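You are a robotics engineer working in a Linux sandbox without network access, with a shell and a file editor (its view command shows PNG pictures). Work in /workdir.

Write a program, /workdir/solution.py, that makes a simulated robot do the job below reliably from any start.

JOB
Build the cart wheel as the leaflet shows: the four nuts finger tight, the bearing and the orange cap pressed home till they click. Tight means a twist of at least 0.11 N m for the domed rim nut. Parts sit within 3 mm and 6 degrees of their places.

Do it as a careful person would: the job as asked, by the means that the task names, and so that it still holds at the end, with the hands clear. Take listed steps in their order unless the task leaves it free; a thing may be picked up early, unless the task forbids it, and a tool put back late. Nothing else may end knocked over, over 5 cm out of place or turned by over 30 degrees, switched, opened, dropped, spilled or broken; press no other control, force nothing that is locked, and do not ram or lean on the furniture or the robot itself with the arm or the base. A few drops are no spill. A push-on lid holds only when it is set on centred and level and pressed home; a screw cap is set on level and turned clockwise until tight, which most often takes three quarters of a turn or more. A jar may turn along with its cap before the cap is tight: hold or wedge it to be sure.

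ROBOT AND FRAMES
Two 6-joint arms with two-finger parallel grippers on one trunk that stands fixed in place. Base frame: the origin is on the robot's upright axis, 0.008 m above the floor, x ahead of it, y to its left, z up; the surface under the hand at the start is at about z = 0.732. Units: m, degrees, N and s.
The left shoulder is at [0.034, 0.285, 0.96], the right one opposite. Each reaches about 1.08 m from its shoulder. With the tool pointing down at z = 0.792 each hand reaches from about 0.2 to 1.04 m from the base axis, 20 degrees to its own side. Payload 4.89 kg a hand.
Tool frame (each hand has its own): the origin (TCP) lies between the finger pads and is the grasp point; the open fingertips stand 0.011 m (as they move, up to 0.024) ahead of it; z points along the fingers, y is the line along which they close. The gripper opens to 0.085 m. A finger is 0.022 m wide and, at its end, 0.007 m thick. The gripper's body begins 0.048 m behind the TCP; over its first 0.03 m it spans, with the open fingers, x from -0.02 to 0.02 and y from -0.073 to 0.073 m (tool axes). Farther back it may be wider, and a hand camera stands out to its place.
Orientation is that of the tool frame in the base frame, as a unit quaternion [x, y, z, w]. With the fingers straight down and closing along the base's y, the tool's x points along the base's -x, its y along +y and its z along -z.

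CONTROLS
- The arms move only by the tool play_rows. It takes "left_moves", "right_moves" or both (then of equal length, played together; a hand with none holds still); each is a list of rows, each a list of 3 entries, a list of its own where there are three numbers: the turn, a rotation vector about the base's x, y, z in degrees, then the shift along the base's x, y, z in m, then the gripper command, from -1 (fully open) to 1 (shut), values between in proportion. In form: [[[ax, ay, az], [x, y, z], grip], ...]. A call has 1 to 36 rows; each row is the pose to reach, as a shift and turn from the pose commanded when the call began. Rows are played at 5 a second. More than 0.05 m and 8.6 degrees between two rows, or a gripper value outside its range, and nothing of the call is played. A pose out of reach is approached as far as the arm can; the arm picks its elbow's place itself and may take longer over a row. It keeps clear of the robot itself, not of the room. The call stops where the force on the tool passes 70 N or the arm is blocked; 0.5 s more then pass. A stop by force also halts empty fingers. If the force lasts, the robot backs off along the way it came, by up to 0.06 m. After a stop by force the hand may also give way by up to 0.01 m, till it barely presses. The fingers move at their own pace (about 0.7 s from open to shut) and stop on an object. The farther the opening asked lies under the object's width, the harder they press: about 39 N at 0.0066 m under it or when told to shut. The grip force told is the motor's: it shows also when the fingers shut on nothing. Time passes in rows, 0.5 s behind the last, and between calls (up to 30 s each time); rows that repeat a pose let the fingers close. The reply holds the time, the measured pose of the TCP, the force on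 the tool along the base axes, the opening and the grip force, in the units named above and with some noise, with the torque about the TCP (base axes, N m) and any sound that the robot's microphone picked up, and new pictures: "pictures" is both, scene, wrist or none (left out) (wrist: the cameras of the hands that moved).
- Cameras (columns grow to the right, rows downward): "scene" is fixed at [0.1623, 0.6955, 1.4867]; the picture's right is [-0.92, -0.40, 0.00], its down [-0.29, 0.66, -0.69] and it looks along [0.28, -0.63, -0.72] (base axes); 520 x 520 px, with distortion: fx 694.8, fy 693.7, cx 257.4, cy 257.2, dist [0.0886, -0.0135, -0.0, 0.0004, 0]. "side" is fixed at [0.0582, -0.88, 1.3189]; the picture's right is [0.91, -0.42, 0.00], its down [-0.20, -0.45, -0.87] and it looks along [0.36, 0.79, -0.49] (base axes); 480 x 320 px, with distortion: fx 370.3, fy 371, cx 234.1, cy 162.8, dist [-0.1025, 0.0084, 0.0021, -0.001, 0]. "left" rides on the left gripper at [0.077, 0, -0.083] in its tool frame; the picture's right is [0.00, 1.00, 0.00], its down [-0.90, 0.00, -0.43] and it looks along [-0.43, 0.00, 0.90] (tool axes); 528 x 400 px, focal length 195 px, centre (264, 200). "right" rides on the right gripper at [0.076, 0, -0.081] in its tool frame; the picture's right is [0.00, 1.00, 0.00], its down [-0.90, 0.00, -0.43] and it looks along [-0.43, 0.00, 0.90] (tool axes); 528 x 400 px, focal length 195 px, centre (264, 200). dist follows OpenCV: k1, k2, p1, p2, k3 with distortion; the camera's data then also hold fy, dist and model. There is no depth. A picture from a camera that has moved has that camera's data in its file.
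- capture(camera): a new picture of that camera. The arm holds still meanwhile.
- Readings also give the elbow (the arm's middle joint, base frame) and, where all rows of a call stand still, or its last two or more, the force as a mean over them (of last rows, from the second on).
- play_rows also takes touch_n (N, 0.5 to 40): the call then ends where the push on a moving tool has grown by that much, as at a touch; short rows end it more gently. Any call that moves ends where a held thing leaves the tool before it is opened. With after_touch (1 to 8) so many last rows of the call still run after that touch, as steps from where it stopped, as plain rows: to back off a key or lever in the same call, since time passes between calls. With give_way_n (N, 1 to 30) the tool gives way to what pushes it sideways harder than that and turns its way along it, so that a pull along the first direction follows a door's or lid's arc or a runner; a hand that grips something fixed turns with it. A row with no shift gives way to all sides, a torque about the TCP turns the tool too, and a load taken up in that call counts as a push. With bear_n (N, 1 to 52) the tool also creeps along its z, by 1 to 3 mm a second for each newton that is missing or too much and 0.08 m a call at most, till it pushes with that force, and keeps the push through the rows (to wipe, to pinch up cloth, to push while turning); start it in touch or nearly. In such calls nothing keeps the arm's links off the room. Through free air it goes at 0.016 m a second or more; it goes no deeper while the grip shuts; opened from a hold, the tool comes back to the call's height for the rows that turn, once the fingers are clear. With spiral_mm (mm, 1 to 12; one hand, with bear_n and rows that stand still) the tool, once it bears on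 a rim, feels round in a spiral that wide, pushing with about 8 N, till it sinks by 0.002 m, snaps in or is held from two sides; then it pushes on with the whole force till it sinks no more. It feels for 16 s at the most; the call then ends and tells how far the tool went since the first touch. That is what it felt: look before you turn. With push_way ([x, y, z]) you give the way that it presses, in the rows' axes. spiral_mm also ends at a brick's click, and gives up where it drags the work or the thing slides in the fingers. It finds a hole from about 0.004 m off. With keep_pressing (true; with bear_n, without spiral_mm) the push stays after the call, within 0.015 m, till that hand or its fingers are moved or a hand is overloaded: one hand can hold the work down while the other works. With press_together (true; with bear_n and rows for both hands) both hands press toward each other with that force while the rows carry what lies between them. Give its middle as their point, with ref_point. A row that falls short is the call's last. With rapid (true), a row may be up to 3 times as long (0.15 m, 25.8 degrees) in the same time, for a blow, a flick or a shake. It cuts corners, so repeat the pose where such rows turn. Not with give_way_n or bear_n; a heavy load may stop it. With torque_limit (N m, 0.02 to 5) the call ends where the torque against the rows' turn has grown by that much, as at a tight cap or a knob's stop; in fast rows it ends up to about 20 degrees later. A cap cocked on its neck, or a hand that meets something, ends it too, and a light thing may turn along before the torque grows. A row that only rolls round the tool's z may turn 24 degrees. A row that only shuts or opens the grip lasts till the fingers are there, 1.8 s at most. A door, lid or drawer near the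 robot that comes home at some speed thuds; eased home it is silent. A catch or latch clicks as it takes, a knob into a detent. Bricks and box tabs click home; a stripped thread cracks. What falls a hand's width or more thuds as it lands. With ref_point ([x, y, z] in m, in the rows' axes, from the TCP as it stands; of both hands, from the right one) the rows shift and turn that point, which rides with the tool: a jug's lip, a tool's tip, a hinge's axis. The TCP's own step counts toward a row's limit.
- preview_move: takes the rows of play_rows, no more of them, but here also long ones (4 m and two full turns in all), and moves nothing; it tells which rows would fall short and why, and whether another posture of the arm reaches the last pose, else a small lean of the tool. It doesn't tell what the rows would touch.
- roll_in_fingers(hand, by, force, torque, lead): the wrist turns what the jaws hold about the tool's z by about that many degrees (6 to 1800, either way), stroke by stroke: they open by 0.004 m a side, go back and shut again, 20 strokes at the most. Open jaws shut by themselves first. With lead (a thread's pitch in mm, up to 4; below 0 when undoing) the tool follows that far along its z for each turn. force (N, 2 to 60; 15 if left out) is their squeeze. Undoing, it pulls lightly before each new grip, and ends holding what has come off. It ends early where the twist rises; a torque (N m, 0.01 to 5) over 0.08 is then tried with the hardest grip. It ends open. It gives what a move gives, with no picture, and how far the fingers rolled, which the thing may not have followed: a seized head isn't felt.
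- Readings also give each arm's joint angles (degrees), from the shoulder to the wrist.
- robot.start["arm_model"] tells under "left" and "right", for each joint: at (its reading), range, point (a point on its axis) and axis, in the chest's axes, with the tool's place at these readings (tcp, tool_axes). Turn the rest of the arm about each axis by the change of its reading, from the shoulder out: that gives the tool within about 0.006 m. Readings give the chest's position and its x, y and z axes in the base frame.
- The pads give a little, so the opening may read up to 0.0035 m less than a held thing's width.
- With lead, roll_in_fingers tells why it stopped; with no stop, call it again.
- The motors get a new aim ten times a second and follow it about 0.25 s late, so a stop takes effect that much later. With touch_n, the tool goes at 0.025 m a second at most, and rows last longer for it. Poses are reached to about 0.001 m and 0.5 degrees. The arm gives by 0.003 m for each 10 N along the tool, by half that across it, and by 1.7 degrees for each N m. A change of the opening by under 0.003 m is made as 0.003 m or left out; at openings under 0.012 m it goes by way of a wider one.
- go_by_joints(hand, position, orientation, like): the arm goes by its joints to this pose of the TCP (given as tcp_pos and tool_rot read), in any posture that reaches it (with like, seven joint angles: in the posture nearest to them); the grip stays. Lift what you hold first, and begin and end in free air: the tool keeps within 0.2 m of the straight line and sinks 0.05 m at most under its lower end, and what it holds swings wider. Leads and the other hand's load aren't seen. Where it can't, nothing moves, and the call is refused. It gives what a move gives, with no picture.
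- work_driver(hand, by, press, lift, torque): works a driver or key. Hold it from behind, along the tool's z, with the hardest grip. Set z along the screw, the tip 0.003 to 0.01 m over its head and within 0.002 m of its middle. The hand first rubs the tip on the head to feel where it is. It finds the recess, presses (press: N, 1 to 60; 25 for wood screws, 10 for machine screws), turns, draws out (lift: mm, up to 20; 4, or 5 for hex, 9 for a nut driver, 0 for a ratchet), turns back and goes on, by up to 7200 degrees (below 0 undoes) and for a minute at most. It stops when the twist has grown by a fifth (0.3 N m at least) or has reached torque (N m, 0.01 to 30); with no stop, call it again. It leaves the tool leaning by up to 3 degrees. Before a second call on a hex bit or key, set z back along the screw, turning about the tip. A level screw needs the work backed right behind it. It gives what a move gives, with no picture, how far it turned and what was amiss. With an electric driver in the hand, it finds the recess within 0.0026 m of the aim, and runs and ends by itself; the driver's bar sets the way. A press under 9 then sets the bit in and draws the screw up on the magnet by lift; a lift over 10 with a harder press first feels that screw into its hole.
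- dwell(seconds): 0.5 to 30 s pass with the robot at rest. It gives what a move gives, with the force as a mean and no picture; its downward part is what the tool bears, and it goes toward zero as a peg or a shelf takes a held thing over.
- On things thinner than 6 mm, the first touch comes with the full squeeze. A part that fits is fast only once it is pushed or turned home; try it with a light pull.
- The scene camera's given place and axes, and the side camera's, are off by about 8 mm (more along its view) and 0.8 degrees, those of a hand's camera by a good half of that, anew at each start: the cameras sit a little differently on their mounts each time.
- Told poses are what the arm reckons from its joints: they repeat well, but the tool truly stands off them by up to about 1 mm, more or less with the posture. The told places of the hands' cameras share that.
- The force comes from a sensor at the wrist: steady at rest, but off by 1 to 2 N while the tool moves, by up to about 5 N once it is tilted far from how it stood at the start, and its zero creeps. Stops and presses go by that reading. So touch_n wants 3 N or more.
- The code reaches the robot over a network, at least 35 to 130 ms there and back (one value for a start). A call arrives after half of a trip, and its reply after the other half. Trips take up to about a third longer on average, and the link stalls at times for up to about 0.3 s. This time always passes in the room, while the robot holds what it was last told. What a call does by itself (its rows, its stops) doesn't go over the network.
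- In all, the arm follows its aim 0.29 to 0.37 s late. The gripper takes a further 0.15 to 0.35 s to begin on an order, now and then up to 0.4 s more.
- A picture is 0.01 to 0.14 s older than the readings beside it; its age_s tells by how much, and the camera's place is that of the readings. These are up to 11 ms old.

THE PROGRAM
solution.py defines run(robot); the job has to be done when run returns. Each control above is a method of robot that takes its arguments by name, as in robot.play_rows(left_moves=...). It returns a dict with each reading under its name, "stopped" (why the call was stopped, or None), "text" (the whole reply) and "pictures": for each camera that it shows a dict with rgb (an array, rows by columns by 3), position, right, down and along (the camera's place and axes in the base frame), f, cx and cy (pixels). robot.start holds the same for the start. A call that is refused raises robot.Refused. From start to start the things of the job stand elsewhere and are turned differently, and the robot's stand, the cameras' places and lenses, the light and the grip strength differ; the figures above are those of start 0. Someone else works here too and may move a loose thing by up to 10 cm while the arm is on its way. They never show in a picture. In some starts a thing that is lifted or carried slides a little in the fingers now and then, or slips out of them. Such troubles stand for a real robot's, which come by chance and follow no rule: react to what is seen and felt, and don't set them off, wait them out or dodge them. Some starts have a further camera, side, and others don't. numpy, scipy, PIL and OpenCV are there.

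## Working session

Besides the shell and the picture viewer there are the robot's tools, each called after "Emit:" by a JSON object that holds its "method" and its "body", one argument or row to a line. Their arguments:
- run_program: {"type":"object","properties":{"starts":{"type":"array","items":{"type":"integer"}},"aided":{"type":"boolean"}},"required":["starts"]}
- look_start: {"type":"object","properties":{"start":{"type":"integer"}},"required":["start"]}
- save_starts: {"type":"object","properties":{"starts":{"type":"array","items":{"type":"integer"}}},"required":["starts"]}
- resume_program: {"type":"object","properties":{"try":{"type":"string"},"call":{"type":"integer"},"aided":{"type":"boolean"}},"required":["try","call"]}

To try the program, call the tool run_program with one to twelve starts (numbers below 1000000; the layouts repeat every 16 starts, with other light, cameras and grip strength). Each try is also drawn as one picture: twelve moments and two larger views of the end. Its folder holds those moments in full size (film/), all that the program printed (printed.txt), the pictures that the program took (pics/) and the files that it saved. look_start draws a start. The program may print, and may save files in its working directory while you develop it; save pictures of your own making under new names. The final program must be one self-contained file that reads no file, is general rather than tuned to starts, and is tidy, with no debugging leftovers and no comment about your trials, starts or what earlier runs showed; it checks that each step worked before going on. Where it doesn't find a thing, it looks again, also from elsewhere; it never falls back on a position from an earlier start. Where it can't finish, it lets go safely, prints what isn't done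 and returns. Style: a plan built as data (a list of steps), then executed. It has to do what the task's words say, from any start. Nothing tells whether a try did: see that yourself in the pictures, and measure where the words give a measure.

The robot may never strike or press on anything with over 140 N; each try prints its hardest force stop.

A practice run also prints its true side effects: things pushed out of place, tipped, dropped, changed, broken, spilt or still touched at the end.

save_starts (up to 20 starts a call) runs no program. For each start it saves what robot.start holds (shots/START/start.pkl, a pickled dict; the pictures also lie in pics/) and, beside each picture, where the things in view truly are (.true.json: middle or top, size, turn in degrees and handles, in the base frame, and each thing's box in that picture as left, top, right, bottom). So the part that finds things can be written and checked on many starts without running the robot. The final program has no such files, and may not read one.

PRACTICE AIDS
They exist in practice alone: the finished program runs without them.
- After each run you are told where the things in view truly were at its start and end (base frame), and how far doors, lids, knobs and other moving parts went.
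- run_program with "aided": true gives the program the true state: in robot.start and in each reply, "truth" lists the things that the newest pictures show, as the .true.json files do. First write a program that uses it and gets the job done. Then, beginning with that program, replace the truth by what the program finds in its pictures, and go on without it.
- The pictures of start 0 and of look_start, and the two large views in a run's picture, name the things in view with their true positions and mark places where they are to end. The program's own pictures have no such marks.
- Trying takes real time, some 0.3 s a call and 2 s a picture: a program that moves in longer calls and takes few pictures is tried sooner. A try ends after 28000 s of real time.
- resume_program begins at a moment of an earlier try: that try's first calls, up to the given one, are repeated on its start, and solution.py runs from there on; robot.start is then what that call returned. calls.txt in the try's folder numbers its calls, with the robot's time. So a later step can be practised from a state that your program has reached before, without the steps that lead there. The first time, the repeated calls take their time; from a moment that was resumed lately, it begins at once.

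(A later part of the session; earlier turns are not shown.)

```bash
cd /workdir; sed -n 1,330p src/f_job.py
```

```text
@dataclass
class Grasp:
    """A pose of the hand on a part. A rough one serves only to bring the part into the open."""
    part: Part
    place: np.ndarray
    axes: np.ndarray
    opening: float
    rough: bool = False

    def carried(self):
        """The part's points in the tool frame."""
        return (self.part.points() - self.place) @ self.axes

    def pose_for(self, foot, turn):
        """The hand's pose that has the part's foot at this place, the part turned by this matrix."""
        return foot + turn @ (self.place - self.part.foot), turn @ self.axes

    def levelled(self, spin):
        return rotation(spin * Z) @ rotation(swing(self.part.axes[:, 2], Z))


FINGERS_DOWN = np.diag([1.0, -1.0, -1.0])
HIGH, CRUISE = 1.08, 0.052
STANDING_TILT, TIGHT = 65, 0.2


class Job:
    def __init__(self, robot):
        self.left, self.right = Arm(robot, "left"), Arm(robot, "right")
        self.bench, self.overview, self.left_offset = None, [], None

    # Getting about

    def body(self, arm):
        points = hand_points(float(arm.width) if arm.load else arm.opening)
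        return np.vstack([points, arm.load.carried()]) if arm.load else points

    def lifted(self, arm, place, axes, cruise=CRUISE):
        """The pose, raised till the hand and its load are clear of everything."""
        body, bench = self.body(arm), self.bench
        lowest = max(bench.safe_height(body, place, axes, bench.obstacles()), bench.board[2] + cruise - (body @ axes[2]).min())
        return at_height(place, max(place[2], lowest)), axes

    def travel(self, arm, place, axes, via=(), **options):
        """Up, over whatever lies between, and down to the pose."""
        step, turn = (0.035, 14) if arm.load else (0.05, 22)
        stations = [arm.aim, *via, (place, axes)]
        way = [arm.aim] + [pose for start, end in zip(stations, stations[1:]) for pose in arm.line(start, end, step, turn)]
        heights = np.array([self.lifted(arm, *pose, cruise=0.025 if arm.load else CRUISE)[0][2] for pose in way])
        for i, j in itertools.combinations(range(len(way)), 2):
            heights[i:j + 1] = np.maximum(heights[i:j + 1], np.linspace(heights[i], heights[j], j - i + 1))
        way = [(at_height(p, z), a) for (p, a), z in zip(way, heights)]
        poses = arm.line(arm.aim, way[0], step, turn) + way[:1] if heights[0] > arm.aim[0][2] + 0.004 else []
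        for start, end in zip(way, way[1:]):
            poses += arm.line(start, end, 1.5 * step, 25)
        if heights[-1] > place[2] + 1e-4:
            poses += way[-1:] + arm.line(way[-1], (place, axes), 0.025, turn)
        arm.glide(poses, **options)

    def settle_at(self, arm, place, axes, via=()):
        self.travel(arm, place, axes, via)
        arm.glide([(place, axes)])

    def withdraw(self, arm):
        """Take the hand up and to its own side."""
        arm.rise(max(0.01, HIGH - arm.aim[0][2]) if self.bench is None else 0.03, step=0.04)
        pose = np.array([0.5, 1.15 * arm.base[1], HIGH]), DOWN
        if self.bench is None:
            arm.glide(arm.line(arm.aim, pose, 0.05, 22))
        else:
            self.travel(arm, *pose)

    def cheapest(self, arm, options, purpose):
        """Of (cost, poses, choice), the cheapest choice whose poses the arm reaches."""
        failed = []
        for _, poses, choice in sorted(options, key=lambda option: option[0]):
            wrist = poses[-1][0] - 0.242 * poses[-1][1][:, 2]
            alike = sum(np.linalg.norm(wrist - other) < 0.02 for other in failed)
            if alike < 2 and all(abs(arm.lean_and_roll(*pose)[1]) < 170 for pose in poses):
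                if arm.reaches([(at_height(arm.aim[0], max(arm.aim[0][2], poses[0][0][2])), arm.aim[1]), *poses]):
                    return choice
                failed.append(wrist)
        raise Trouble(f"the {arm.side} hand finds no way to {purpose}")

    # Looking

    def view_poses(self, arm, point, height, spread):
        """Poses with the camera over a point: one straight above it, or three in a ring."""
        options, roll_now, facing = [], arm.lean_and_roll(*arm.aim)[1], arm.facing(point)
        ring = height * (Z - 0.09 * X) + spread * heading(np.array([60, 180, 300]))
        for roll, pitch in itertools.product(range(-135, 136, 45), (0, 18, -18)):
            turn = rotation(pitch * heading(facing + 90)) @ rotation((facing + roll) * Z)
            axes, eyes = turn @ DOWN, point + ring @ turn.T
            wanted = [eye - axes @ CAMERA for eye in eyes[:3 if spread else 1]]
            poses = [self.lifted(arm, place, axes) for place in wanted]
            raised = max(pose[0][2] - place[2] for pose, place in zip(poses, wanted))
            options.append((raised * 4000 + abs(pitch) * 20 + abs(roll - roll_now) + abs(roll) / 2, poses, poses))
        return self.cheapest(arm, options, "look there")

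    def views(self, arm, point, height=0.14, spread=0.032):
        shots = []
        for pose in self.view_poses(arm, point, height, spread):
            self.travel(arm, *pose, pictures="wrist")
            shots.append(arm.shot())
        return shots

    def inspect(self, point, half=0.045):
        """Look closely at a place, and note the small parts that rest there."""
        bench, arm = self.bench, self.right
        shots = self.views(arm, at_height(point, bench.levels(point, 0.01)[0]))
        found = []
        for level, look in itertools.product(bench.levels(point, half), LOOKS):
            for guess in spot(shots, look, at_height(point, level + 0.004), half):
                part = refine(shots, look, guess)
                rests = any(-0.005 < part.foot[2] - z < 0.015 for z in bench.levels(part.foot, 0.025))
                if part.score > look.enough and rests and bench.may_hold(part):
                    found.append(self.grounded(part))
        before = [part for part in bench.loose if part.kind not in OUTLINES and abs(part.foot - point)[:2].max() < half - 0.008]
        found = distinct(found)
        for part, old in itertools.product(found, bench.loose):
            if part.kind is old.kind and apart(part.foot, old.foot) < 0.012:
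                before.append(old)
                if part.kind in (WASHER, NUT) and not (part.lying or old.lying):
                    part.axes = old.axes
        bench.loose = [part for part in bench.loose if part not in before] + found
        return found

    def grounded(self, part):
        """The part set flat on the surface under it, unless it plainly leans."""
        levels = self.bench.levels(part.foot, 0.008)
        if part.kind is WASHER:
            levels.append(self.bench.board[2] + PEG_SEAT)
        level = min(levels, key=lambda z: abs(z - part.foot[2]))
        if part.lean() > 9:
            return part
        return replace(part, foot=at_height(part.foot, level), axes=rotation(angle_of(part.axes[:, 0]) * Z))

    def survey(self, spots):
        """Look down on these places of the board's frame, and note what seems to lie there."""
        bench, arm, found = self.bench, self.right, []
        for x, y in spots:
            try:
                shot, = self.views(arm, bench.on_board(x, y), 0.22, 0)
            except Trouble:
                continue
            below = bench.on_board(x, y, -BOARD_THICKNESS / 2)
            for look in LOOKS:
                for part in spot([shot], look, below, 0.15):
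                    pixel = shot.pixel(part.foot + look.height * Z)
                    level = bench.levels(part.foot, 1e-6)[0] + PEG_SEAT / 2 * (look.kind is WASHER)
                    part.foot = shot.on_level(pixel, level + look.height) - look.height * Z
                    if part.score > 0.9 * look.enough and shot.shows(pixel, 12) and bench.may_hold(part):
                        found.append(part)
        known = [part for part in bench.loose if part.kind not in OUTLINES]
        bench.loose += [part for part in distinct(found) if all(apart(part.foot, old.foot) > 0.02 for old in known)]

    def find(self, kind, near=None):
        """A loose part of this kind as it rests now; the search widens till one is found."""
        bench = self.bench
        near = self.right.place if near is None else near
        for spots in (None, [bench.in_board(near)[:2]], *SWEEPS):
            if spots:
                self.survey(spots)
            for guess in sorted((part for part in bench.loose if part.kind is kind), key=lambda part: apart(part.foot, near)):
                found = [part for part in self.inspect(guess.foot) if part.kind is kind]
                if found:
                    return min(found, key=lambda part: apart(part.foot, guess.foot))
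                self.survey([bench.in_board(guess.foot)[:2]])
        raise Trouble(f"no {kind.name} is to be seen")

    def find_big(self, arm, kind):
        """The tyre or the plate as it rests now."""
        bench = self.bench
        old = next(part for part in bench.loose if part.kind is kind)
        guess = old.foot
        for rise in (0, 0, 0.08, 0, 0.12, 0):
            shots = self.views(arm, at_height(guess, bench.board[2]), 2.5 * kind.radius + rise, 0.03)
            rough, _ = best_place(shots, OUTLINES[kind], grid(at_height(guess, bench.board[2]), (0.2, 0.2, 0), 0.004), 2.5)
            part = fit_round(shots, kind, rough, 0.012)
            if part.score > 0.35 and apart(part.foot, guess) < 0.025 and not rise:
                if kind is PLATE:
                    part.axes = part.axes @ rotation(best_turn(shots, lambda turn, _: hole_outline(part, turn)) * Z)
                part = self.grounded(part) if part.lean() < 2.5 else part
                bench.loose[bench.loose.index(old)] = part
                return part
            guess = part.foot if part.score > 0.2 else guess
        raise Trouble(f"the {kind.name} is not to be seen")

    def calibrate(self, arm):
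        """Where the rim stands for this arm, and how its camera truly sits."""
        shots, centre = [], self.bench.centre
        for roll, lean, ahead in ((-120, 0 * X, 0.03), (0, 25 * X, 0), (0, -20 * Y, 0), (120, 0 * X, 0.03)):
            options = []
            for away in (0, 12, 24):
                turn = rotation((arm.facing(centre) + roll) * Z)
                axes = rotation(away * heading(arm.facing(centre) - 90)) @ turn @ rotation(lean) @ DOWN
                place, _ = self.lifted(arm, centre + ahead * turn[:, 0], axes)
                options.append((away, [(place + 0.012 * Z, axes)], (place + 0.012 * Z, axes)))
            self.travel(arm, *self.cheapest(arm, options, "look at the rim"), pictures="wrist")
            shots.append(arm.shot())
        centre, arm.mount = fit_mount(shots, centre)
        return centre, shots

    def measure_wheel(self):
        """Look at the wheel again, as it has some play on the board."""
        bench = self.bench
        shots = self.views(self.right, bench.centre + PLATE_TOP * Z, 0.17, 0.04)
        edge = rings((PLATE.radius, PLATE_TOP), count=90) if PLATE in bench.fitted else DRUM_OUTLINE
        centre, score = best_place(shots, edge, grid(bench.centre, (0.02, 0.02, 0), 0.001), 1.5)
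        if score < 0.25:
            raise Trouble("the wheel is not where it was")
        bench.centre = at_height(fit_outline(shots, lambda x, _: placed(edge, x, np.eye(3)), centre), bench.centre[2])
        turn = best_turn(shots, lambda turn, shot: stud_outline(bench.centre, turn, shot))
        bench.stud_turn += wrap(turn - bench.stud_turn, 90)
        return shots

    # Handling

    def grasps(self, part):
        """The ways to grip a part, as (cost, grasp, width between the pads)."""
        kind = part.kind
        period = {WASHER: 45, NUT: 60}.get(kind, 15)
        tips = 0.0008 if part.lying else -0.005 if self.on_peg(part) else kind.tips
        for turn, lean in itertools.product(range(0, 360, 15), (0, 6, -6, 12, -12, 20, -20)):
            width, shift, rough, cost = 2 * kind.radius, np.zeros(3), part.lean() > 9, abs(lean) * 4
            if part.lying:
                along, across = abs(heading(turn))[1::-1]
                width = kind.height * along + 2.2 * kind.radius * across
                rough = turn != 0 or not 6 <= lean <= 12
                cost = cost + 3 * abs(wrap(turn, 90)) if rough else 12 - lean
                shift[0] = 0 if rough else kind.height / 2 - min(0.011, 0.26 * kind.height)
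            elif kind is TYRE:
                width, shift[1] = TYRE.radius - TYRE_BORE, (TYRE.radius + TYRE_BORE) / 2
            elif kind is not PLATE:
                rough = rough or lean != 0 or turn % period != 0
            opening = kind.opening + part.lying * (width - 2 * kind.radius)
            axes = part.axes @ rotation(turn * Z) @ rotation(lean * Y) @ FINGERS_DOWN
            shift[2] = tips + 0.011 * abs(np.sin(np.radians(lean)))
            for aside in (0, -0.005, 0.005) if rough else (0,):
                place = part.foot + part.axes @ rotation(turn * Z) @ (shift + aside * X) - fingertip(width) * axes[:, 2]
                cost_here = cost + 400 * rough + 4000 * abs(aside) + 1000 * abs(axes[2, 1])
                yield cost_here, Grasp(part, place, axes, opening, rough), width

    def on_peg(self, part):
        return part.kind is WASHER and abs(part.foot[2] - self.bench.board[2] - PEG_SEAT) < 0.003

    def choose_grasp(self, arm, part):
        options, blocks, roll_now = [], self.bench.obstacles(but=part), arm.lean_and_roll(*arm.aim)[1]
        for cost, grasp, width in self.grasps(part):
            room = self.bench.room(grasp.place + hand_points(grasp.opening, width) @ grasp.axes.T, blocks)
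            if room > 0.001:
                roll = arm.lean_and_roll(grasp.place, grasp.axes)[1]
                cost += 1e4 * max(0, 0.008 - room) + 0.05 * abs(roll - roll_now) + 0.05 * abs(roll)
                options.append((cost, [(grasp.place + 0.06 * Z, grasp.axes), (grasp.place, grasp.axes)], grasp))
        return self.cheapest(arm, options, f"grip the {part.kind.name}")

    def take(self, arm, part):
        """Grip a part and lift it."""
        grasp, kind = self.choose_grasp(arm, part), part.kind
        flat_washer = kind is WASHER and not self.on_peg(part)
        to_ground = flat_washer or kind is NUT or part.lying
        tips = grasp.place[2] + fingertip(grasp.opening) * grasp.axes[2, 2]
        hover = part.points()[:, 2].max() - tips + 0.014
        arm.opening = grasp.opening
        self.settle_at(arm, grasp.place + hover * Z, grasp.axes)
        ground = 0 if flat_washer else 0.0008 if part.lying else kind.tips
        touched = arm.lower(grasp.place - to_ground * ground * Z, grasp.axes, 0.004 * to_ground)
        if touched and arm.place[2] > grasp.place[2] + 0.002:
            arm.rise(hover)
            raise Trouble(f"the fingers met something on their way to the {kind.name}")
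        if flat_washer:
            arm.rise(-0.003)
        elif touched:
            arm.rise(ground if to_ground else 0.001)
        arm.grip(kind.shut)
        if not arm.holds(kind):
            arm.grip(grasp.opening)
            arm.rise(hover)
            raise Trouble(f"the fingers did not get the {kind.name}")
        arm.load = grasp
        self.bench.loose.remove(part)
        arm.rise(0.008, step=0.002 if flat_washer or kind is TYRE else 0.004)
        return grasp

    def put_down(self, arm, turns, lying):
        """Set the held part on a free place of the board, turned by one of the given matrices."""
        bench, grasp = self.bench, arm.load
        kind, blocks, options = grasp.part.kind, bench.obstacles(), []
        release = min(FULL_OPENING, float(arm.width) + 0.011)
        hand = hand_points(release, float(arm.width))
        size = max(kind.radius, kind.height / 2)
        places = [bench.on_board(x, y) for x, y, _ in grid(0, (*(BOARD_HALF - size - 0.02), 0), 0.02)]

        def drawback(place):
            room = bench.room(place[None], blocks) - size
            return 3000 * max(0, 0.05 - room) + 100 * apart(place, arm.place) + 1e4 * max(0, 0.17 + size - apart(place, bench.centre))

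        for place in sorted(places, key=drawback)[:12]:
            for cost, turn in turns(place):
                tcp, axes = grasp.pose_for(np.zeros(3), turn)
                load = tcp + grasp.carried() @ axes.T
                lowest = min(load[:, 2].min(), (tcp + hand @ axes.T)[:, 2].min())
                tcp += place - at_height(load.mean(0), lowest)
                room = bench.room(tcp + hand @ axes.T, blocks)
                if room > 0.003:
                    cost += drawback(place) + 3000 * max(0, 0.02 - room) + 0.1 * np.linalg.norm(rotvec(turn))
                    options.append((cost, [(tcp + 0.05 * Z, axes), (tcp, axes)], (place, turn, tcp, axes)))
        place, turn, tcp, axes = self.cheapest(arm, options, f"set the {kind.name} down")
        self.travel(arm, tcp + 0.012 * Z, axes)
        arm.lower(tcp, axes, 0.008, force=3)
        resting = turn @ grasp.part.axes if lying == grasp.part.lying else rotation(
            (angle_of(axes[:, 1]) + 90 + 30 * (arm.width > 0.0138)) * Z)
        arm.let_go(release)
        bench.loose.append(Part(kind, place, resting, lying))
        arm.rise(0.02)
        return place

    def park(self, arm):
        grasp = arm.load
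        return self.put_down(arm, lambda _: [(0, grasp.levelled(spin)) for spin in range(-180, 180, 30)], grasp.part.lying)

    def stand_up(self, arm):
        """Tip the hand over, so that the part which lay along its x is set on its foot."""
        grasp = arm.load

        def turns(place):
            return [(abs(aside - 90) / 2, rotation((arm.facing(place) + aside) * Z) @ rotation(-STANDING_TILT * Y)
                     @ FINGERS_DOWN @ grasp.axes.T) for aside in range(30, 151, 20)]
```

```bash
cd /workdir; sed -n 330,630p src/f_job.py
```

```text
                     @ FINGERS_DOWN @ grasp.axes.T) for aside in range(30, 151, 20)]
        return self.put_down(arm, turns, False)

    def fetch(self, kind):
        """Take up a part of this kind upright and from above, after laying or standing it in the open if need be."""
        arm, near = self.right, None
        for _ in range(6):
            grasp = self.take(arm, self.find(kind, near))
            if not (grasp.rough or grasp.part.lying):
                return
            near = self.park(arm) if grasp.rough else self.stand_up(arm)
        raise Trouble(f"the {kind.name} does not come upright into the hand")

    def offer(self, arm, foot, spins=range(-180, 180, 15), cost=lambda place, axes: 0):
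        """Bring the held part level over its seat, its foot a little above this place."""
        grasp, options = arm.load, []
        for spin in spins:
            pose = grasp.pose_for(foot, grasp.levelled(spin))
            options.append((cost(*pose) + 0.1 * abs(spin), [(pose[0] + 0.03 * Z, pose[1]), pose], pose))
        place, axes = self.cheapest(arm, options, f"bring the {grasp.part.kind.name} to its seat")
        self.settle_at(arm, place + 0.008 * Z, axes, self.round_hub(arm, place))
        return place, axes

    def off_gap(self, axes):
        """By how many degrees the fingers' line is off a gap between the studs."""
        return abs(wrap(angle_of(axes[:, 1]) - self.bench.stud_turn - 45, 90))

    def round_hub(self, arm, place):
        """A station that keeps a small part from passing over the open hub."""
        along = unit((place - arm.place) * [1, 1, 0])
        aside = np.cross(Z, along)
        to_hub = self.bench.centre - place
        if arm.load.part.kind not in (WASHER, NUT) or to_hub @ along > 0 or abs(to_hub @ aside) > 0.04:
            return []
        return [(at_height(self.bench.centre - np.copysign(0.065, to_hub @ aside) * aside, place[2]), arm.aim[1])]

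    def insert(self, arm, place, axes, depth, enough, spiral=3):
        """Lower the held part by up to depth below place, feeling for the way in; tells how far it went."""
        arm.lower(place, axes, 0.004, force=3) or arm.lower(place - depth * Z, axes, 0.003, force=3)
        for _ in range(2):
            if place[2] - arm.place[2] < enough:
                arm.play([arm.aim] * 4, bear_n=6, spiral_mm=spiral)
        return place[2] - arm.place[2]

    def feel_height(self, arm, point, force=4, axes=None):
        """The height at which the shut fingers touch, near the height of a point."""
        arm.opening = 0.014
        axes = rotation(arm.facing(point) * Z) @ DOWN if axes is None else axes
        place = point + fingertip(arm.opening) * Z
        self.settle_at(arm, place + 0.015 * Z, axes)
        arm.lower(place, axes, 0.008, force)
        return arm.place[2] - fingertip(arm.opening)

    def press_home(self, kind, top):
        """Press on the part in the hub till it clicks, and check that it is down."""
        arm, point = self.right, self.bench.centre + top * Z
        self.feel_height(arm, point + 0.003 * Z, axes=arm.aim[1])
        for force in (20, 35, 50):
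            arm.play([arm.aim] * 8, bear_n=force)
            clicked = any(word in arm.reply["text"] for word in ("snap", "click"))
            if clicked:
                break
        height = arm.place[2] - fingertip(arm.opening)
        arm.rise(0.03, step=0.01)
        if not clicked and height > point[2] + 0.001:
            raise Trouble(f"the {kind.name} did not click home")

    # Steps

    def find_rim(self):
        """Find the rim from high up, then close by, and feel its height."""
        arm = self.right
        self.withdraw(self.left)
        arm.opening, self.bench, self.overview = FULL_OPENING, None, []
        arm.rise(max(0.01, HIGH - arm.aim[0][2]), step=0.04)
        for x, y in ((0.52, -0.22), (0.72, -0.22), (0.69, 0.0), (0.52, 0.02)):
            arm.glide(arm.line(arm.aim, (np.array([x, y, HIGH - 0.02]), DOWN), 0.05, 22), pictures="wrist")
            self.overview.append(arm.shot())
        space = grid(np.array([0.6, 0, 0.752]), (0.28, 0.26, 0.025), (0.005, 0.005, 0.008))
        self.bench = Bench(best_place(self.overview, RIM_OUTLINE, space, 2)[0])
        centre, shots = self.calibrate(arm)
        bench = self.bench = Bench(centre)
        bench.stud_turn = best_turn(shots, lambda turn, shot: stud_outline(centre, turn, shot))
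        bench.board_axes = rotation((bench.stud_turn - 45) * Z)
        between = centre + STUD_CIRCLE * heading(bench.stud_turn - 135) + DRUM_TOP * Z
        centre[2] = self.feel_height(arm, between) - DRUM_TOP
        arm.rise(0.03)

    def find_board(self):
        """Fit the board's edges, take the wood's colour and spot the plate."""
        bench, arm = self.bench, self.right
        for shot in self.overview:
            shot.remount(arm.mount)
        wood = []
        for shot in self.overview:
            pixels = shot.pixel(bench.centre + rings((0.12, 0), (0.15, 0))[0])
            wood += list(shot.sample(shot.rgb, pixels[None])[0, shot.shows(pixels)])
        arm.wood = np.median(wood, 0)
        places = grid(bench.centre, (0.28, 0.5, 0), 0.004)
        foot, _ = best_place(self.overview, OUTLINES[PLATE], places[apart(places, bench.centre) > 0.15], 2)
        bench.loose = [Part(PLATE, foot, np.eye(3))]

    def find_tyre(self):
        bench, arm, shots = self.bench, self.left, []
        for x in (-0.06, 0.08):
            place = bench.on_board(x, 0.36)
            self.travel(arm, np.array([max(0.45, place[0]), max(0.36, place[1]), HIGH]), DOWN, pictures="wrist")
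            shots.append(arm.shot())
        places = grid(bench.on_board(0, 0.3), (0.28, 0.28, 0), 0.005)
        foot, _ = best_place(shots, OUTLINES[TYRE], places[apart(places, bench.centre) > 0.19], 2.5)
        bench.loose.append(Part(TYRE, foot, np.eye(3)))

    def find_small_parts(self):
        bench = self.bench
        self.survey(SWEEPS[0])
        washers = [part for part in bench.loose if part.kind is WASHER]
        for washer in washers:
            washer.axes = bench.board_axes @ rotation(22.5 * Z)
        bench.pegs = [at_height(washer.foot, bench.board[2]) for washer in washers]

    def clear_tyre_seat(self):
        """Lay aside what the tyre would cover or wall in."""
        bench, arm = self.bench, self.right
        for _ in range(10):
            close = [part for part in bench.loose if part.kind not in OUTLINES
                     and apart(part.foot, bench.centre) < TYRE.radius + (0.018 if part.kind is WASHER else 0.04)]
            if not close:
                return
            self.take(arm, self.find(close[0].kind, close[0].foot))
            self.park(arm)
        raise Trouble("parts are still in the tyre's way")

    def fit_tyre(self):
        bench, arm = self.bench, self.left
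        self.withdraw(self.right)
        if self.left_offset is None:
            self.left_offset = self.calibrate(arm)[0] - bench.centre
        centre = bench.centre + self.left_offset
        if TYRE not in bench.fitted:
            self.take(arm, self.find_big(arm, TYRE))
            arm.rise(0.03, step=0.006)
            pose = self.offer(arm, centre + DRUM_TOP * Z, cost=lambda place, axes: 300 * apart(place, arm.base) + self.off_gap(axes))
            depth = TYRE.tips - 0.003
            if self.insert(arm, *pose, depth - 0.003, 0.008, spiral=6) < 0.008:
                raise Trouble("the tyre does not go over the rim")
            arm.let_go(0.062)
            bench.fitted.append(TYRE)
            arm.rise(0.04)
        tops = [self.feel_height(arm, centre + 0.1 * heading(arm.facing(centre) + turn) + DRUM_TOP * Z, force=12)
                for turn in (-95, 95)]
        self.withdraw(arm)
        if max(tops) > centre[2] + DRUM_TOP + 0.003:
            raise Trouble("the tyre is not down on the rim")

    def fit_plate(self):
        bench, arm = self.bench, self.right
        self.measure_wheel()
        grasp = self.take(arm, self.find_big(arm, PLATE))
        spin = wrap(bench.stud_turn - angle_of(grasp.levelled(0) @ grasp.part.axes[:, 0]), 90)
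        pose = self.offer(arm, bench.centre + HUB_TOP * Z, spin + np.array([-180, -90, 0, 90]))
        depth = HUB_TOP - DRUM_TOP
        if self.insert(arm, *pose, depth, depth - 0.006) < depth - 0.006:
            raise Trouble("the face plate does not go over the studs")
        arm.let_go(PLATE.opening)
        bench.fitted.append(PLATE)
        arm.rise(0.04)

    def fit_washer(self, stud):
        bench, arm = self.bench, self.right
        self.fetch(WASHER)
        outward = unit(bench.stud(stud) - bench.centre)
        pose = self.offer(arm, bench.stud(stud) + STUD_TOP * Z, cost=lambda place, axes: 100 * abs(axes[:, 1] @ outward))
        depth = pose[0][2] - fingertip(0.021) - bench.centre[2] - PLATE_TOP
        if self.insert(arm, *pose, depth, depth - 0.003) < depth - 0.003:
            raise Trouble("the washer does not go over the stud")
        arm.let_go(0.032)
        arm.rise(0.03)

    def fit_nut(self, stud):
        bench, arm = self.bench, self.right
        self.fetch(NUT)
        pose = self.offer(arm, bench.stud(stud) + STUD_TOP * Z, range(-180, 180, 5),
                          lambda *pose: 10 * abs(arm.lean_and_roll(*pose)[1] - 155))
        self.insert(arm, *pose, 0.003, 0.0018, spiral=2)
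        self.screw_down(arm)
        arm.let_go(NUT.opening)
        arm.rise(0.03)

    def twist(self, arm, degrees, rate=24.0, **options):
        """Turn the hand clockwise about the stud; a shut hand follows the thread."""
        count = int(abs(degrees) / rate) + 1
        feed = THREAD_PITCH * max(0, degrees) / 360 * Z
        return arm.play([(arm.aim[0] - k * feed, rotation(-k * degrees * Z) @ arm.aim[1])
                         for k in np.arange(1, count + 1) / count], rapid=True, **options)

    def screw_down(self, arm):
        for stroke in range(12):
            roll = arm.lean_and_roll(*arm.aim)[1]
            if self.twist(arm, 300, torque_limit=0.1):
                while abs(arm.torque[2]) < TIGHT and arm.lean_and_roll(*arm.aim)[1] > -160:
                    self.twist(arm, 3)
            if abs(arm.torque[2]) >= TIGHT:
                return
            grasp = arm.load
            arm.let_go(0.021)
            self.twist(arm, -60 * int((165 - arm.lean_and_roll(*arm.aim)[1]) / 60))
            arm.load = grasp
            arm.grip(NUT.shut)
        raise Trouble("the nut does not come tight")

    def set_in_hub(self, kind, depth):
        bench, arm = self.bench, self.right
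        if kind not in bench.fitted:
            self.fetch(kind)
            pose = self.offer(arm, bench.centre + HUB_TOP * Z, cost=lambda place, axes: self.off_gap(axes))
            if self.insert(arm, *pose, depth, depth - 0.003) < depth - 0.003:
                raise Trouble(f"the {kind.name} does not go into its seat")
            arm.let_go(kind.opening)
            bench.fitted.append(kind)
            arm.rise(0.025)

    def fit_tube(self):
        self.set_in_hub(TUBE, TUBE.tips)

    def fit_bearing(self):
        self.set_in_hub(BEARING, BEARING.tips)
        self.press_home(BEARING, 0.078)

    def fit_cap(self):
        self.set_in_hub(CAP, 0.004)
        self.press_home(CAP, 0.082)

    def hands_clear(self):
        self.withdraw(self.right)

    def recover(self):
        """After a step has failed: lay aside what is still held, and look for what has fallen."""
        for arm in (self.left, self.right):
            if arm.load and arm.holds(arm.load.part.kind):
                arm.rise(0.02, step=0.005)
                self.park(arm)
            elif arm.load:
                part = arm.load.part
                foot = arm.place + arm.axes @ arm.load.carried().mean(0)
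                arm.let_go(part.kind.opening)
                self.bench.loose.append(replace(part, foot=at_height(foot, self.bench.levels(foot, 1e-6)[0])))
                arm.rise(0.02)


SWEEPS = (
    [(-0.13, 0.07), (-0.13, -0.14), (0.04, -0.15), (0.09, -0.44), (-0.11, -0.48), (-0.12, -0.31)],
    [(x, y) for x, ys in ((-0.17, (0.2, 0, -0.2, -0.4, -0.6)), (0, (-0.58, -0.38, -0.2, 0, 0.2)),
                          (0.15, (0.15, -0.05, -0.25)), (0.2, (-0.42, -0.6))) for y in ys],
)

PLAN = [
    ("find the rim", Job.find_rim),
    ("find the board and the face plate", Job.find_board),
    ("find the tyre", Job.find_tyre),
    ("find the small parts", Job.find_small_parts),
    ("make room for the tyre", Job.clear_tyre_seat),
    ("put the tyre on the rim", Job.fit_tyre),
    ("put on the face plate", Job.fit_plate),
    ("measure the studs", Job.measure_wheel),
    *[(f"put on washer {k + 1}", Job.fit_washer, k) for k in range(4)],
    ("measure the studs", Job.measure_wheel),
    *[(f"screw on nut {n + 1}", Job.fit_nut, k) for n, k in enumerate((0, 2, 1, 3))],
    ("measure the hub", Job.measure_wheel),
    ("put in the spacer tube", Job.fit_tube),
    ("press in the bearing", Job.fit_bearing),
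    ("press on the cap", Job.fit_cap),
    ("take the hands clear", Job.hands_clear),
]
TRIES = 6


def attempt(action, *arguments):
    try:
        action(*arguments)
        return True
    except Trouble as trouble:
        print(trouble)
        return False


def run(robot):
    job = Job(robot)
    for index, (_, action, *arguments) in enumerate(PLAN):
        for _ in range(TRIES):
            if attempt(action, job, *arguments):
                break
            any(attempt(job.recover) for _ in range(3))
        else:
            attempt(job.hands_clear)
            print("Not done:", "; ".join(step[0] for step in PLAN[index:]))
            return
    print("The wheel is built.")
```

```bash
cd /workdir; cat dev/tail.py dev/exp1.py dev/ed.py dev/lg.sh dev/build.sh dev/lib.py; ls runs; ls runs/008* runs/009*
```

```text
# ---------------------------------------------------------------- development logging
import sys, time, pickle, traceback
np.set_printoptions(precision=1, suppress=True, linewidth=220)
_LOG = open("log.txt", "w", buffering=1)
_S = dict(n=0, t=0, truth={}, job=None, pics={}, last=[])
def _say(*a): print(f"{_S['n']:4d} {_S['t']:6.1f}", *a, file=_LOG)
def _mm(p):
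    j = _S["job"]
    return (j.bench.in_board(np.array(p)) if j and j.bench else np.array(p)) * 1e3
def _true(name, p):
    c = [t for t in _S["last"] if name.split()[-1] == t["name"].split()[-1]]
    return min(c, key=lambda t: np.linalg.norm(np.array(t["centre"]) - p), default=None)
def _part(p):
    t = _true(p.kind.name, p.foot)
    e = "" if t is None else f" err={(p.foot - at_height(t['centre'], t['foot_top_z'][0])) * 1e3} dyaw={wrap(angle_of(p.axes[:, 0]) - t['yaw']):.0f} tilt={t['tilt']}"
    return f"<{p.kind.name.split()[-1]}{' lying' * p.lying} {_mm(p.foot).round()} lean={p.lean():.0f} s={p.score:.2f}{e}>"
class _Robot:
    def __init__(s, robot): s.r = robot; s.start = robot.start; s.Refused = robot.Refused
    def preview_move(s, **k):
        r = s.r.preview_move(**k); _S["n"] += 1
        if "every row" not in r["text"]: _say("      preview", r["text"][:130])
        return r
    def play_rows(s, **k):
        side = "left" if "left_moves" in k else "right"
        r = s.r.play_rows(**k); _S["n"] += 1; _S["t"] = r["t"]; _S["last"] = r.get("truth") or _S["last"]
        f, names = sys._getframe(2), []
        while f and len(names) < 2:
            if not f.f_code.co_name.startswith(("_", "<")): names.append(f.f_code.co_name)
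            f = f.f_back
        extra = [l.split("): ")[-1][:48] for l in r["text"].split("\n") if not l.startswith(("left_", "right_", "chest", "t:")) and "joints allow" not in l and "so far" not in l and "pics/" not in l]
        p = np.array(r[side + "_tcp_pos"]); arm = getattr(_S["job"], side); held = ""
        if arm.load and r.get("truth"):
            t = _true(arm.load.part.kind.name, p)
            if t:
                R = Rotation.from_quat(r[side + "_tool_rot"]).as_matrix()
                held = f"held{((np.array(t['centre']) - p) @ R - arm.load.carried().mean(0)) * 1e3} tilt={t['tilt']}"
        _say("    ", "<".join(names), side[0], len(k[side + "_moves"]), _mm(p), "F", np.array(r[side + "_wrist_force"]).round(), f"Tz={r[side + '_wrist_torque'][2]} w={r[side + '_grip_width'] * 1e3:.1f}/{r[side + '_grasp_force']:.0f}", held, *extra, "PIC" * bool(r["pictures"]))
        if r["pictures"]:
            pic = dict(r["pictures"][side]); pic["rgb"] = cv2.imencode(".png", pic["rgb"])[1]
            with open("shots.pkl", "ab") as f: pickle.dump((_S["n"], pic, arm.mount, arm.wood, r.get("truth"), _S["job"].bench and (_S["job"].bench.centre, _S["job"].bench.stud_turn)), f)
        return r
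def _wrap(name, show):
    f = getattr(Job, name)
    def _g(self, *a, **k):
        r = f(self, *a, **k); _say("  " + name, show(self, r, *a)); return r
    setattr(Job, name, _g)
def _wheel(j, *a):
    t = _true("rim", j.bench.centre)
    return f"{j.bench.centre * 1e3} {j.bench.stud_turn:.1f} " + (f"err {(j.bench.centre - t['centre'] + 0.038 * Z) * 1e3} {wrap(j.bench.stud_turn - t['yaw'] - 45, 90):.1f}" if t else "")
_wrap("inspect", lambda j, r, *a: " ".join(map(_part, r)))
_wrap("survey", lambda j, r, *a: " ".join(_part(p).split(" lean")[0] + f" {p.score:.2f}>" for p in j.bench.loose))
_wrap("find_big", lambda j, r, *a: _part(r))
_wrap("choose_grasp", lambda j, r, arm, p: f"rough={r.rough} lean={np.linalg.norm(arm.lean_and_roll(r.place, r.axes)[0]):.0f} roll={arm.lean_and_roll(r.place, r.axes)[1]:.0f} open={r.opening * 1e3:.0f}")
_wrap("insert", lambda j, r, *a: f"{r * 1e3:.1f} of {a[3] * 1e3:.1f}")
_wrap("feel_height", lambda j, r, *a: f"{(r - j.bench.centre[2]) * 1e3:.1f}")
_wrap("calibrate", lambda j, r, arm: f"{r[0] * 1e3} {arm.mount * 1e3}")
_wrap("measure_wheel", _wheel)
_init = Job.__init__
def _newinit(self, robot): _init(self, robot); _S["job"] = self
Job.__init__ = _newinit
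def attempt(action, *arguments):
    name = action.__name__
    _say("STEP", name, *arguments[1:])
    try:
        (getattr(Job, name) if arguments else action)(*arguments); return True
    except Trouble as trouble:
        _say("TROUBLE", name, trouble); return False
_run = run
def run(robot):
    try: _run(_Robot(robot)); _say("END", f"cpu={time.process_time():.0f}")
    except Exception: _say("CRASH", traceback.format_exc()[-700:]); print("CRASH")

def exp(self):
    arm, bench = self.right, self.bench
    def truth(p): return np.array(_true("washer", p)["centre"])
    self.views(arm, bench.on_board(-0.128, -0.08), 0.2, 0)
    ax = bench.board_axes @ rotation(22.5 * Z)
    for y in (-0.081,):
        c = truth(bench.on_board(-0.128, y)); part = Part(WASHER, at_height(c, bench.board[2] + PEG_SEAT), ax); bench.loose.append(part)
        self.take(arm, part)
    axes = arm.load.axes
    spot = bench.on_board(-0.11, 0.15) if False else bench.on_board(0.115, -0.1)
    self.travel(arm, spot + 0.036 * Z, axes); arm.lower(spot + 0.024 * Z, axes); arm.let_go(0.028); arm.rise(0.008)
    V = dict(A=(3, .0192, .028, .002), B=(0.7, .0192, .028, .002), C=(7, .0192, .028, .002), D=(3, .0202, .028, .002), E=(3, .017, .028, .002),
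             F=(3, .0196, .0245, .002), G=(0, .0202, .028, .002), H=(3, .0192, .028, .02), I=(7, .0205, .0245, .002))
    out = []
    for rep in range(2):
      for k, (press, shut, op, step) in V.items():
        c = truth(arm.place); yaw = _true("washer", c)["yaw"]
        R = rotation(wrap(yaw + 22.5 - angle_of(axes[:, 0]), 45) * Z) @ axes
        p = at_height(c, bench.board[2] + 0.024); arm.opening = op
        arm.glide([(p + 0.006 * Z, R)]); arm.lower(p, R)
        if press: arm.rise(-press / 1000)
        arm.grip(shut); a = f"{arm.width*1e3:.1f}/{arm.squeeze:.0f}"
        arm.rise(0.005 + press / 1000, step=step); arm.play([arm.aim] * 5); ok = arm.holds(WASHER)
        out.append(f"{k}:{a}{'+' if ok else '-'}")
        if ok: arm.lower(p, R); arm.grip(0.028); arm.rise(0.006)
    print(" ".join(out))
Job.exp = exp
PLAN[2:] = [("exp", Job.exp)]
TRIES = 1
import glob
def sub(old,new,count=1):
    hits=[f for f in sorted(glob.glob('/workdir/src/*.py'))+['/workdir/dev/tail.py'] if old in open(f).read()]
    assert len(hits)==1 and (open(hits[0]).read().count(old)==count), (hits,old[:80])
    s=open(hits[0]).read(); open(hits[0],'w').write(s.replace(old,new))
def redef(name,new):
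    "replace a def (function or method) by name"
    import re
    hits=[]
    for f in sorted(glob.glob('/workdir/src/*.py')):
        s=open(f).read()
        for m in re.finditer(rf'^( *)def {name}\(.*?\n(?:\1 .*\n|\n(?=\n*\1 ))*',s,re.M): hits.append((f,s,m))
    assert len(hits)==1,(name,len(hits))
    f,s,m=hits[0]; new=new.strip('\n')
    open(f,'w').write(s[:m.start()]+new+'\n'+s[m.end():] if new else s[:m.start()]+s[m.end():].lstrip('\n'))
#!/bin/bash
# lg.sh RUN START [from to] : summary, or the detail between two call numbers
f=$(ls -d /workdir/runs/*$1_start$2)/log.txt
if [ -z "$3" ]; then grep -v -E '^ *[0-9]+ +[0-9.]+ {5}' $f | cut -c1-${W:-330}; else awk -v a=$3 -v b=$4 '$1>=a && $1<=b' $f | tr -s ' ' | cut -c1-${W:-220}; fi
#!/bin/bash
cd /workdir; cat src/*.py > solution.py; [ "$1" = final ] || cat dev/tail.py >> solution.py; python3 -m py_compile solution.py && wc -l solution.py
import sys,time,glob; sys.path.insert(0,'/workdir/dev')
from ds import *
exec(''.join(open(f).read() for f in sorted(glob.glob('/workdir/src/*.py'))))
np.set_printoptions(precision=1,suppress=True,linewidth=190)
M=pickle.load(open('/workdir/dev/M.pkl','rb'))
def setup(s):
    d=D(s); top=M[s,'cal'][:3]; zb=top[2]-0.0557
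    wood=np.median(d['sur2']['pic']['rgb'][60:228].reshape(-1,3),0)
    return d,top,zb,lambda k:Shot(d[k]['pic'],M[s,'cal'][3:],wood)
def shots_of(run,start):
    out={}
    with open(glob.glob(f'/workdir/runs/*{run}_start{start}/shots.pkl')[0],'rb') as f:
        while True:
            try: n,pic,mount,wood,truth,b=pickle.load(f)
            except EOFError: break
            out[n]=(pic,mount,wood,truth,b)
    class G(dict):
        def __call__(s,n):
            pic,mount,wood,truth,b=s[n]; x=Shot(dict(pic,rgb=cv2.imdecode(pic['rgb'],1)),mount,wood); x.truth=truth; x.b=b; x.raw=np.ascontiguousarray(cv2.imdecode(pic['rgb'],1)[...,::-1]); return x
    return G(out)
def ortho(x,c,half,im=None,res=0.0004):
    P=grid(np.array(c),(half,half,0),res); n=int(round(len(P)**.5)); return x.sample(x.raw if im is None else im,x.pixel(P.reshape(n,n,3)),cv2.INTER_CUBIC)
def g8(a,k=300): return np.clip(128+k*a,0,255).astype(np.uint8)
002_start0
003_start0
004_start0
005_start0
006_start0
007_start0
007_start5
008_start0
009_start0
010_start0
011_start0
012_start0
013_start100
013_start101
013_start102
013_start104
013_start105
013_start106
013_start108
013_start109
013_start110
013_start111
013_start97
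013_start99
014_start0
015_start97
016_start97
017_start0
017_start104
017_start97
runs/008_start0:
a.pkl
calls.txt
film
film.png
h0.pkl
h1.pkl
h2.pkl
h3.pkl
h4.pkl
h5.pkl
h6.pkl
h7.pkl
log.txt
pics
printed.txt
solution.py

runs/009_start0:
a.pkl
b.pkl
c.pkl
calls.txt
film
film.png
log.txt
pics
printed.txt
solution.py
```

```bash
cd /workdir; diff <(cat dev/base.py) runs/008_start0/solution.py | cut -c1-200 | head -90; grep -n -i -E "wash|flat" runs/008_start0/log.txt runs/008_start0/printed.txt | cut -c1-220 | head -50
```

```text
60c60
<     extra=[l[:330] for l in A.r['text'].split('\n') if not l.startswith(('left_','right_','chest','t:')) and 'joints allow' not in l and 'so far' not in l]
---
>     extra=[l[:330] for l in A.r['text'].split('\n') if not l.startswith(('left_','right_','chest','t:')) and 'joints allow' not in l]
65,67c65,78
< def near(r,name,p):
<     t=min(things(r,name),key=lambda t:np.linalg.norm(np.array(t['centre'])-p),default=None)
<     return t and {k:t[k] for k in ('centre','yaw','tilt','foot_top_z')}
---
> def run(robot):
>     L=Arm(robot,'left'); A=Arm(robot,'right')
>     A.go(A.cp+[0,0,0.1],w=0.035)
>     zb=0.7438
>     for j,(lean,press,sq) in enumerate([(0,0.001,0),(0,0.003,0),(0,0.006,0),(0,0.003,0.018),(20,0.001,0),(20,0.003,0),(35,0.002,0),(10,0.002,0.018)]):
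>         t=things(A.pic('a','scene'),'washer')[j%4]
>         R=rot(Y,lean)@DOWN; hold=np.array([-0.011 if lean else 0,0,tip(0.03)])
>         p=np.array(t['centre']); p[2]=zb; p=p-R@hold
>         A.over(p+[0,0,0.006],R,w=0.031,z=zb+0.13); A.go(p-[0,0,0.003],step=0.001,touch_n=3); z=A.p[2]
>         A.go(A.cp-[0,0,press],hold=1); s=f'lean {lean} press {press} z {(z-p[2])*1000:.1f} Fz {A.F[2]}'
>         A.go(w=sq); s+=f' | flat {A.w} {A.gf} Fz {A.F[2]} dz {(A.p[2]-z)*1000:.1f}'
>         A.go(A.cp+[0,0,0.01],step=0.002); s+=f' up {A.w}'; A.go(A.cp+[0,0,0.08]); s+=f' up {A.w} {A.gf}'; A.pic(f'h{j}')
>         A.go(p+[0,0,0.006]); A.go(p-[0,0,0.003],step=0.001,touch_n=3); A.go(w=0.033); A.go(A.cp+[0,0,0.1])
>         print(s)
runs/008_start0/printed.txt:1:lean 0 press 0.001 z -0.2 Fz 3.3 | flat 0.0 28.7 Fz 1.7 dz 2.6 up 0.0 up 0.0 31.4
runs/008_start0/printed.txt:2:lean 0 press 0.003 z 0.1 Fz 7.2 | flat 0.0 4.5 Fz 14.3 dz 2.1 up 0.0 up 0.0 30.9
runs/008_start0/printed.txt:3:lean 0 press 0.006 z 0.1 Fz 13.8 | flat 0.0 28.7 Fz 18.3 dz 2.3 up 0.0 up 0.0 29.4
runs/008_start0/printed.txt:4:lean 0 press 0.003 z -0.1 Fz 7.1 | flat 0.0224 17.3 Fz 8.1 dz 0.6 up 0.0168 up 0.0168 0.1
runs/008_start0/printed.txt:5:lean 20 press 0.001 z -0.3 Fz 2.5 | flat 0.0 28.8 Fz 7.0 dz 1.7 up 0.0 up 0.0 31.4
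runs/008_start0/printed.txt:6:lean 20 press 0.003 z 0.1 Fz 6.8 | flat 0.0 28.8 Fz 10.2 dz 1.1 up 0.0 up 0.0 31.7
runs/008_start0/printed.txt:7:lean 35 press 0.002 z 0.2 Fz 4.0 | flat 0.0 29.2 Fz 7.2 dz 1.0 up 0.0 up 0.0 31.1
runs/008_start0/printed.txt:8:lean 10 press 0.002 z 0.1 Fz 4.4 | flat 0.0168 2.1 Fz 7.2 dz 1.9 up 0.0168 up 0.0192 0.1
```

View /workdir/start0/pics/000_scene.png

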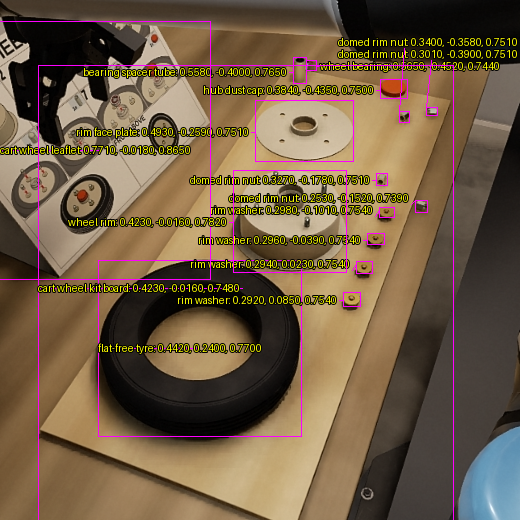

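```bash
cd /workdir; diff <(cat dev/base.py) runs/009_start0/solution.py | cut -c1-240 | tail -n +6 | head -50; cat runs/009_start0/printed.txt | cut -c1-220 | head -40
```

```text
< def near(r,name,p):
<     t=min(things(r,name),key=lambda t:np.linalg.norm(np.array(t['centre'])-p),default=None)
<     return t and {k:t[k] for k in ('centre','yaw','tilt','foot_top_z')}
---
> def run(robot):
>     L=Arm(robot,'left'); A=Arm(robot,'right')
>     A.go(A.cp+[0,0,0.1],w=0.035)
>     zb=0.7438
>     t=things(A.pic('a','scene'),'washer')[1]
>     p=np.array(t['centre']); p[2]=zb+tip(0.023)
>     A.over(p+[0,0,0.006],DOWN,w=0.027,z=zb+0.13)
>     for press in (-0.0003,0.0007,0.002,0.005):
>       for sq in (0.0215,0.0208,0.020,0.019):
>         A.go(p+[0,0,0.004],w=0.027,hold=1); A.go(p-[0,0,0.003],step=0.001,touch_n=3); z=A.p[2]
>         A.go(A.cp-[0,0,press],hold=1); s=f'press {press} sq {sq} z {(z-p[2])*1000:.1f} Fz {A.F[2]} dz {(A.p[2]-p[2])*1000:.1f} w {A.w}'
>         A.go(w=sq); s+=f' | flat {A.w} {A.gf} F {A.F} dz {(A.p[2]-p[2])*1000:.1f}'
>         A.go([p[0],p[1],z],step=0.0005); s+=f' ease {A.w} {A.gf} dz {(A.p[2]-p[2])*1000:.1f}'
>         A.go(A.cp+[0,0,0.005],step=0.001,hold=5); s+=f' up {A.w} {A.gf}'
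>         if A.gf>1: A.go(p-[0,0,0.003],step=0.001,touch_n=3)
>         A.go(w=0.027)
>         print(s)
>     tr(A.pic('b'),'washer')
>     A.go(A.cp+[0,0,0.03],w=0); A.go([0.493,-0.31,0.80]);A.pic('c')
press -0.0003 sq 0.0215 z -0.2 Fz -0.1 dz -0.2 w 0.0268 | flat 0.0224 1.5 F [0.1 0.9 1.9] dz 0.4 ease 0.0224 0.9 dz 0.4 up 0.022 0.0
press -0.0003 sq 0.0208 z -0.1 Fz 0.4 dz -0.1 w 0.0268 | flat 0.0168 0.1 F [-1.2 -0.8  5.6] dz 1.8 ease 0.0168 0.0 dz 1.8 up 0.0196 0.1
press -0.0003 sq 0.02 z -0.1 Fz 0.2 dz -0.1 w 0.0268 | flat 0.02 0.0 F [ 0.6 -0.2  3.4] dz 1.8 ease 0.02 0.1 dz 1.7 up 0.02 0.1
press -0.0003 sq 0.019 z -0.3 Fz 0.2 dz -0.3 w 0.0268 | flat 0.0196 0.6 F [1.5 0.3 4.1] dz 1.8 ease 0.0196 0.1 dz 1.8 up 0.0192 0.1
press 0.0007 sq 0.0215 z -0.2 Fz 3.0 dz -0.2 w 0.0276 | flat 0.0224 1.1 F [-0.4 -1.8  3.6] dz 0.2 ease 0.022 0.7 dz 0.8 up 0.022 0.0
press 0.0007 sq 0.0208 z -0.2 Fz 2.1 dz -0.2 w 0.0268 | flat 0.0216 1.7 F [0.6 0.3 0.5] dz 0.7 ease 0.0216 0.7 dz 0.7 up 0.0212 0.0
press 0.0007 sq 0.02 z -0.2 Fz 3.1 dz -0.2 w 0.0272 | flat 0.0232 1.1 F [ 1.1 -0.2  0.3] dz 0.1 ease 0.0212 2.5 dz 0.2 up 0.0212 2.5
press 0.0007 sq 0.019 z -0.2 Fz 2.8 dz -0.2 w 0.0268 | flat 0.0208 17.1 F [0.  0.4 3.2] dz 0.1 ease 0.0208 16.9 dz 0.1 up 0.0208 17.3
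press 0.002 sq 0.0215 z -0.3 Fz 4.7 dz -0.4 w 0.0272 | flat 0.0212 5.9 F [-2.6 -0.8  8.3] dz -0.1 ease 0.0212 6.4 dz 0.0 up 0.0212 6.0
press 0.002 sq 0.0208 z -0.1 Fz 4.7 dz -0.1 w 0.0268 | flat 0.0212 7.2 F [-0.7 -0.1  5.3] dz 0.2 ease 0.0212 7.7 dz 0.2 up 0.0212 7.1
press 0.002 sq 0.02 z -0.2 Fz 4.3 dz -0.2 w 0.0276 | flat 0.0212 10.7 F [-1.5  0.   5.7] dz 0.2 ease 0.0212 10.8 dz 0.2 up 0.0212 11.2
press 0.002 sq 0.019 z -0.3 Fz 4.0 dz -0.3 w 0.0272 | flat 0.0212 18.6 F [-1.1 -0.8  4.5] dz 0.1 ease 0.0212 18.3 dz 0.1 up 0.0212 18.6
press 0.005 sq 0.0215 z -0.1 Fz 10.8 dz -0.1 w 0.0272 | flat 0.0212 5.1 F [-3.  -2.4 12.3] dz 0.3 ease 0.0212 5.3 dz 0.3 up 0.0212 5.2
press 0.005 sq 0.0208 z -0.2 Fz 11.9 dz -0.3 w 0.0268 | flat 0.0212 8.2 F [-1.5 -1.3 12.1] dz 0.0 ease 0.0212 8.4 dz 0.1 up 0.0212 7.5
press 0.005 sq 0.02 z -0.3 Fz 11.8 dz -0.3 w 0.0276 | flat 0.0212 15.0 F [-0.2 -0.6  8.3] dz 0.1 ease 0.0212 14.4 dz 0.1 up 0.0212 14.3
press 0.005 sq 0.019 z -0.4 Fz 12.1 dz -0.4 w 0.0276 | flat 0.0212 18.2 F [-2.1 -0.2 10.2] dz 0.0 ease 0.0212 17.7 dz 0.0 up 0.0212 18.0
   TRUE rim washer [0.551, -0.111, 0.745] yaw -87.0 tilt 0 [0.744, 0.746]
   TRUE rim washer [0.55, -0.051, 0.745] yaw -67.0 tilt 0 [0.744, 0.746]
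   TRUE rim washer [0.548, 0.009, 0.745] yaw -87.0 tilt 0 [0.744, 0.746]
   TRUE rim washer [0.545, 0.068, 0.745] yaw -87.0 tilt 0 [0.744, 0.746]
```

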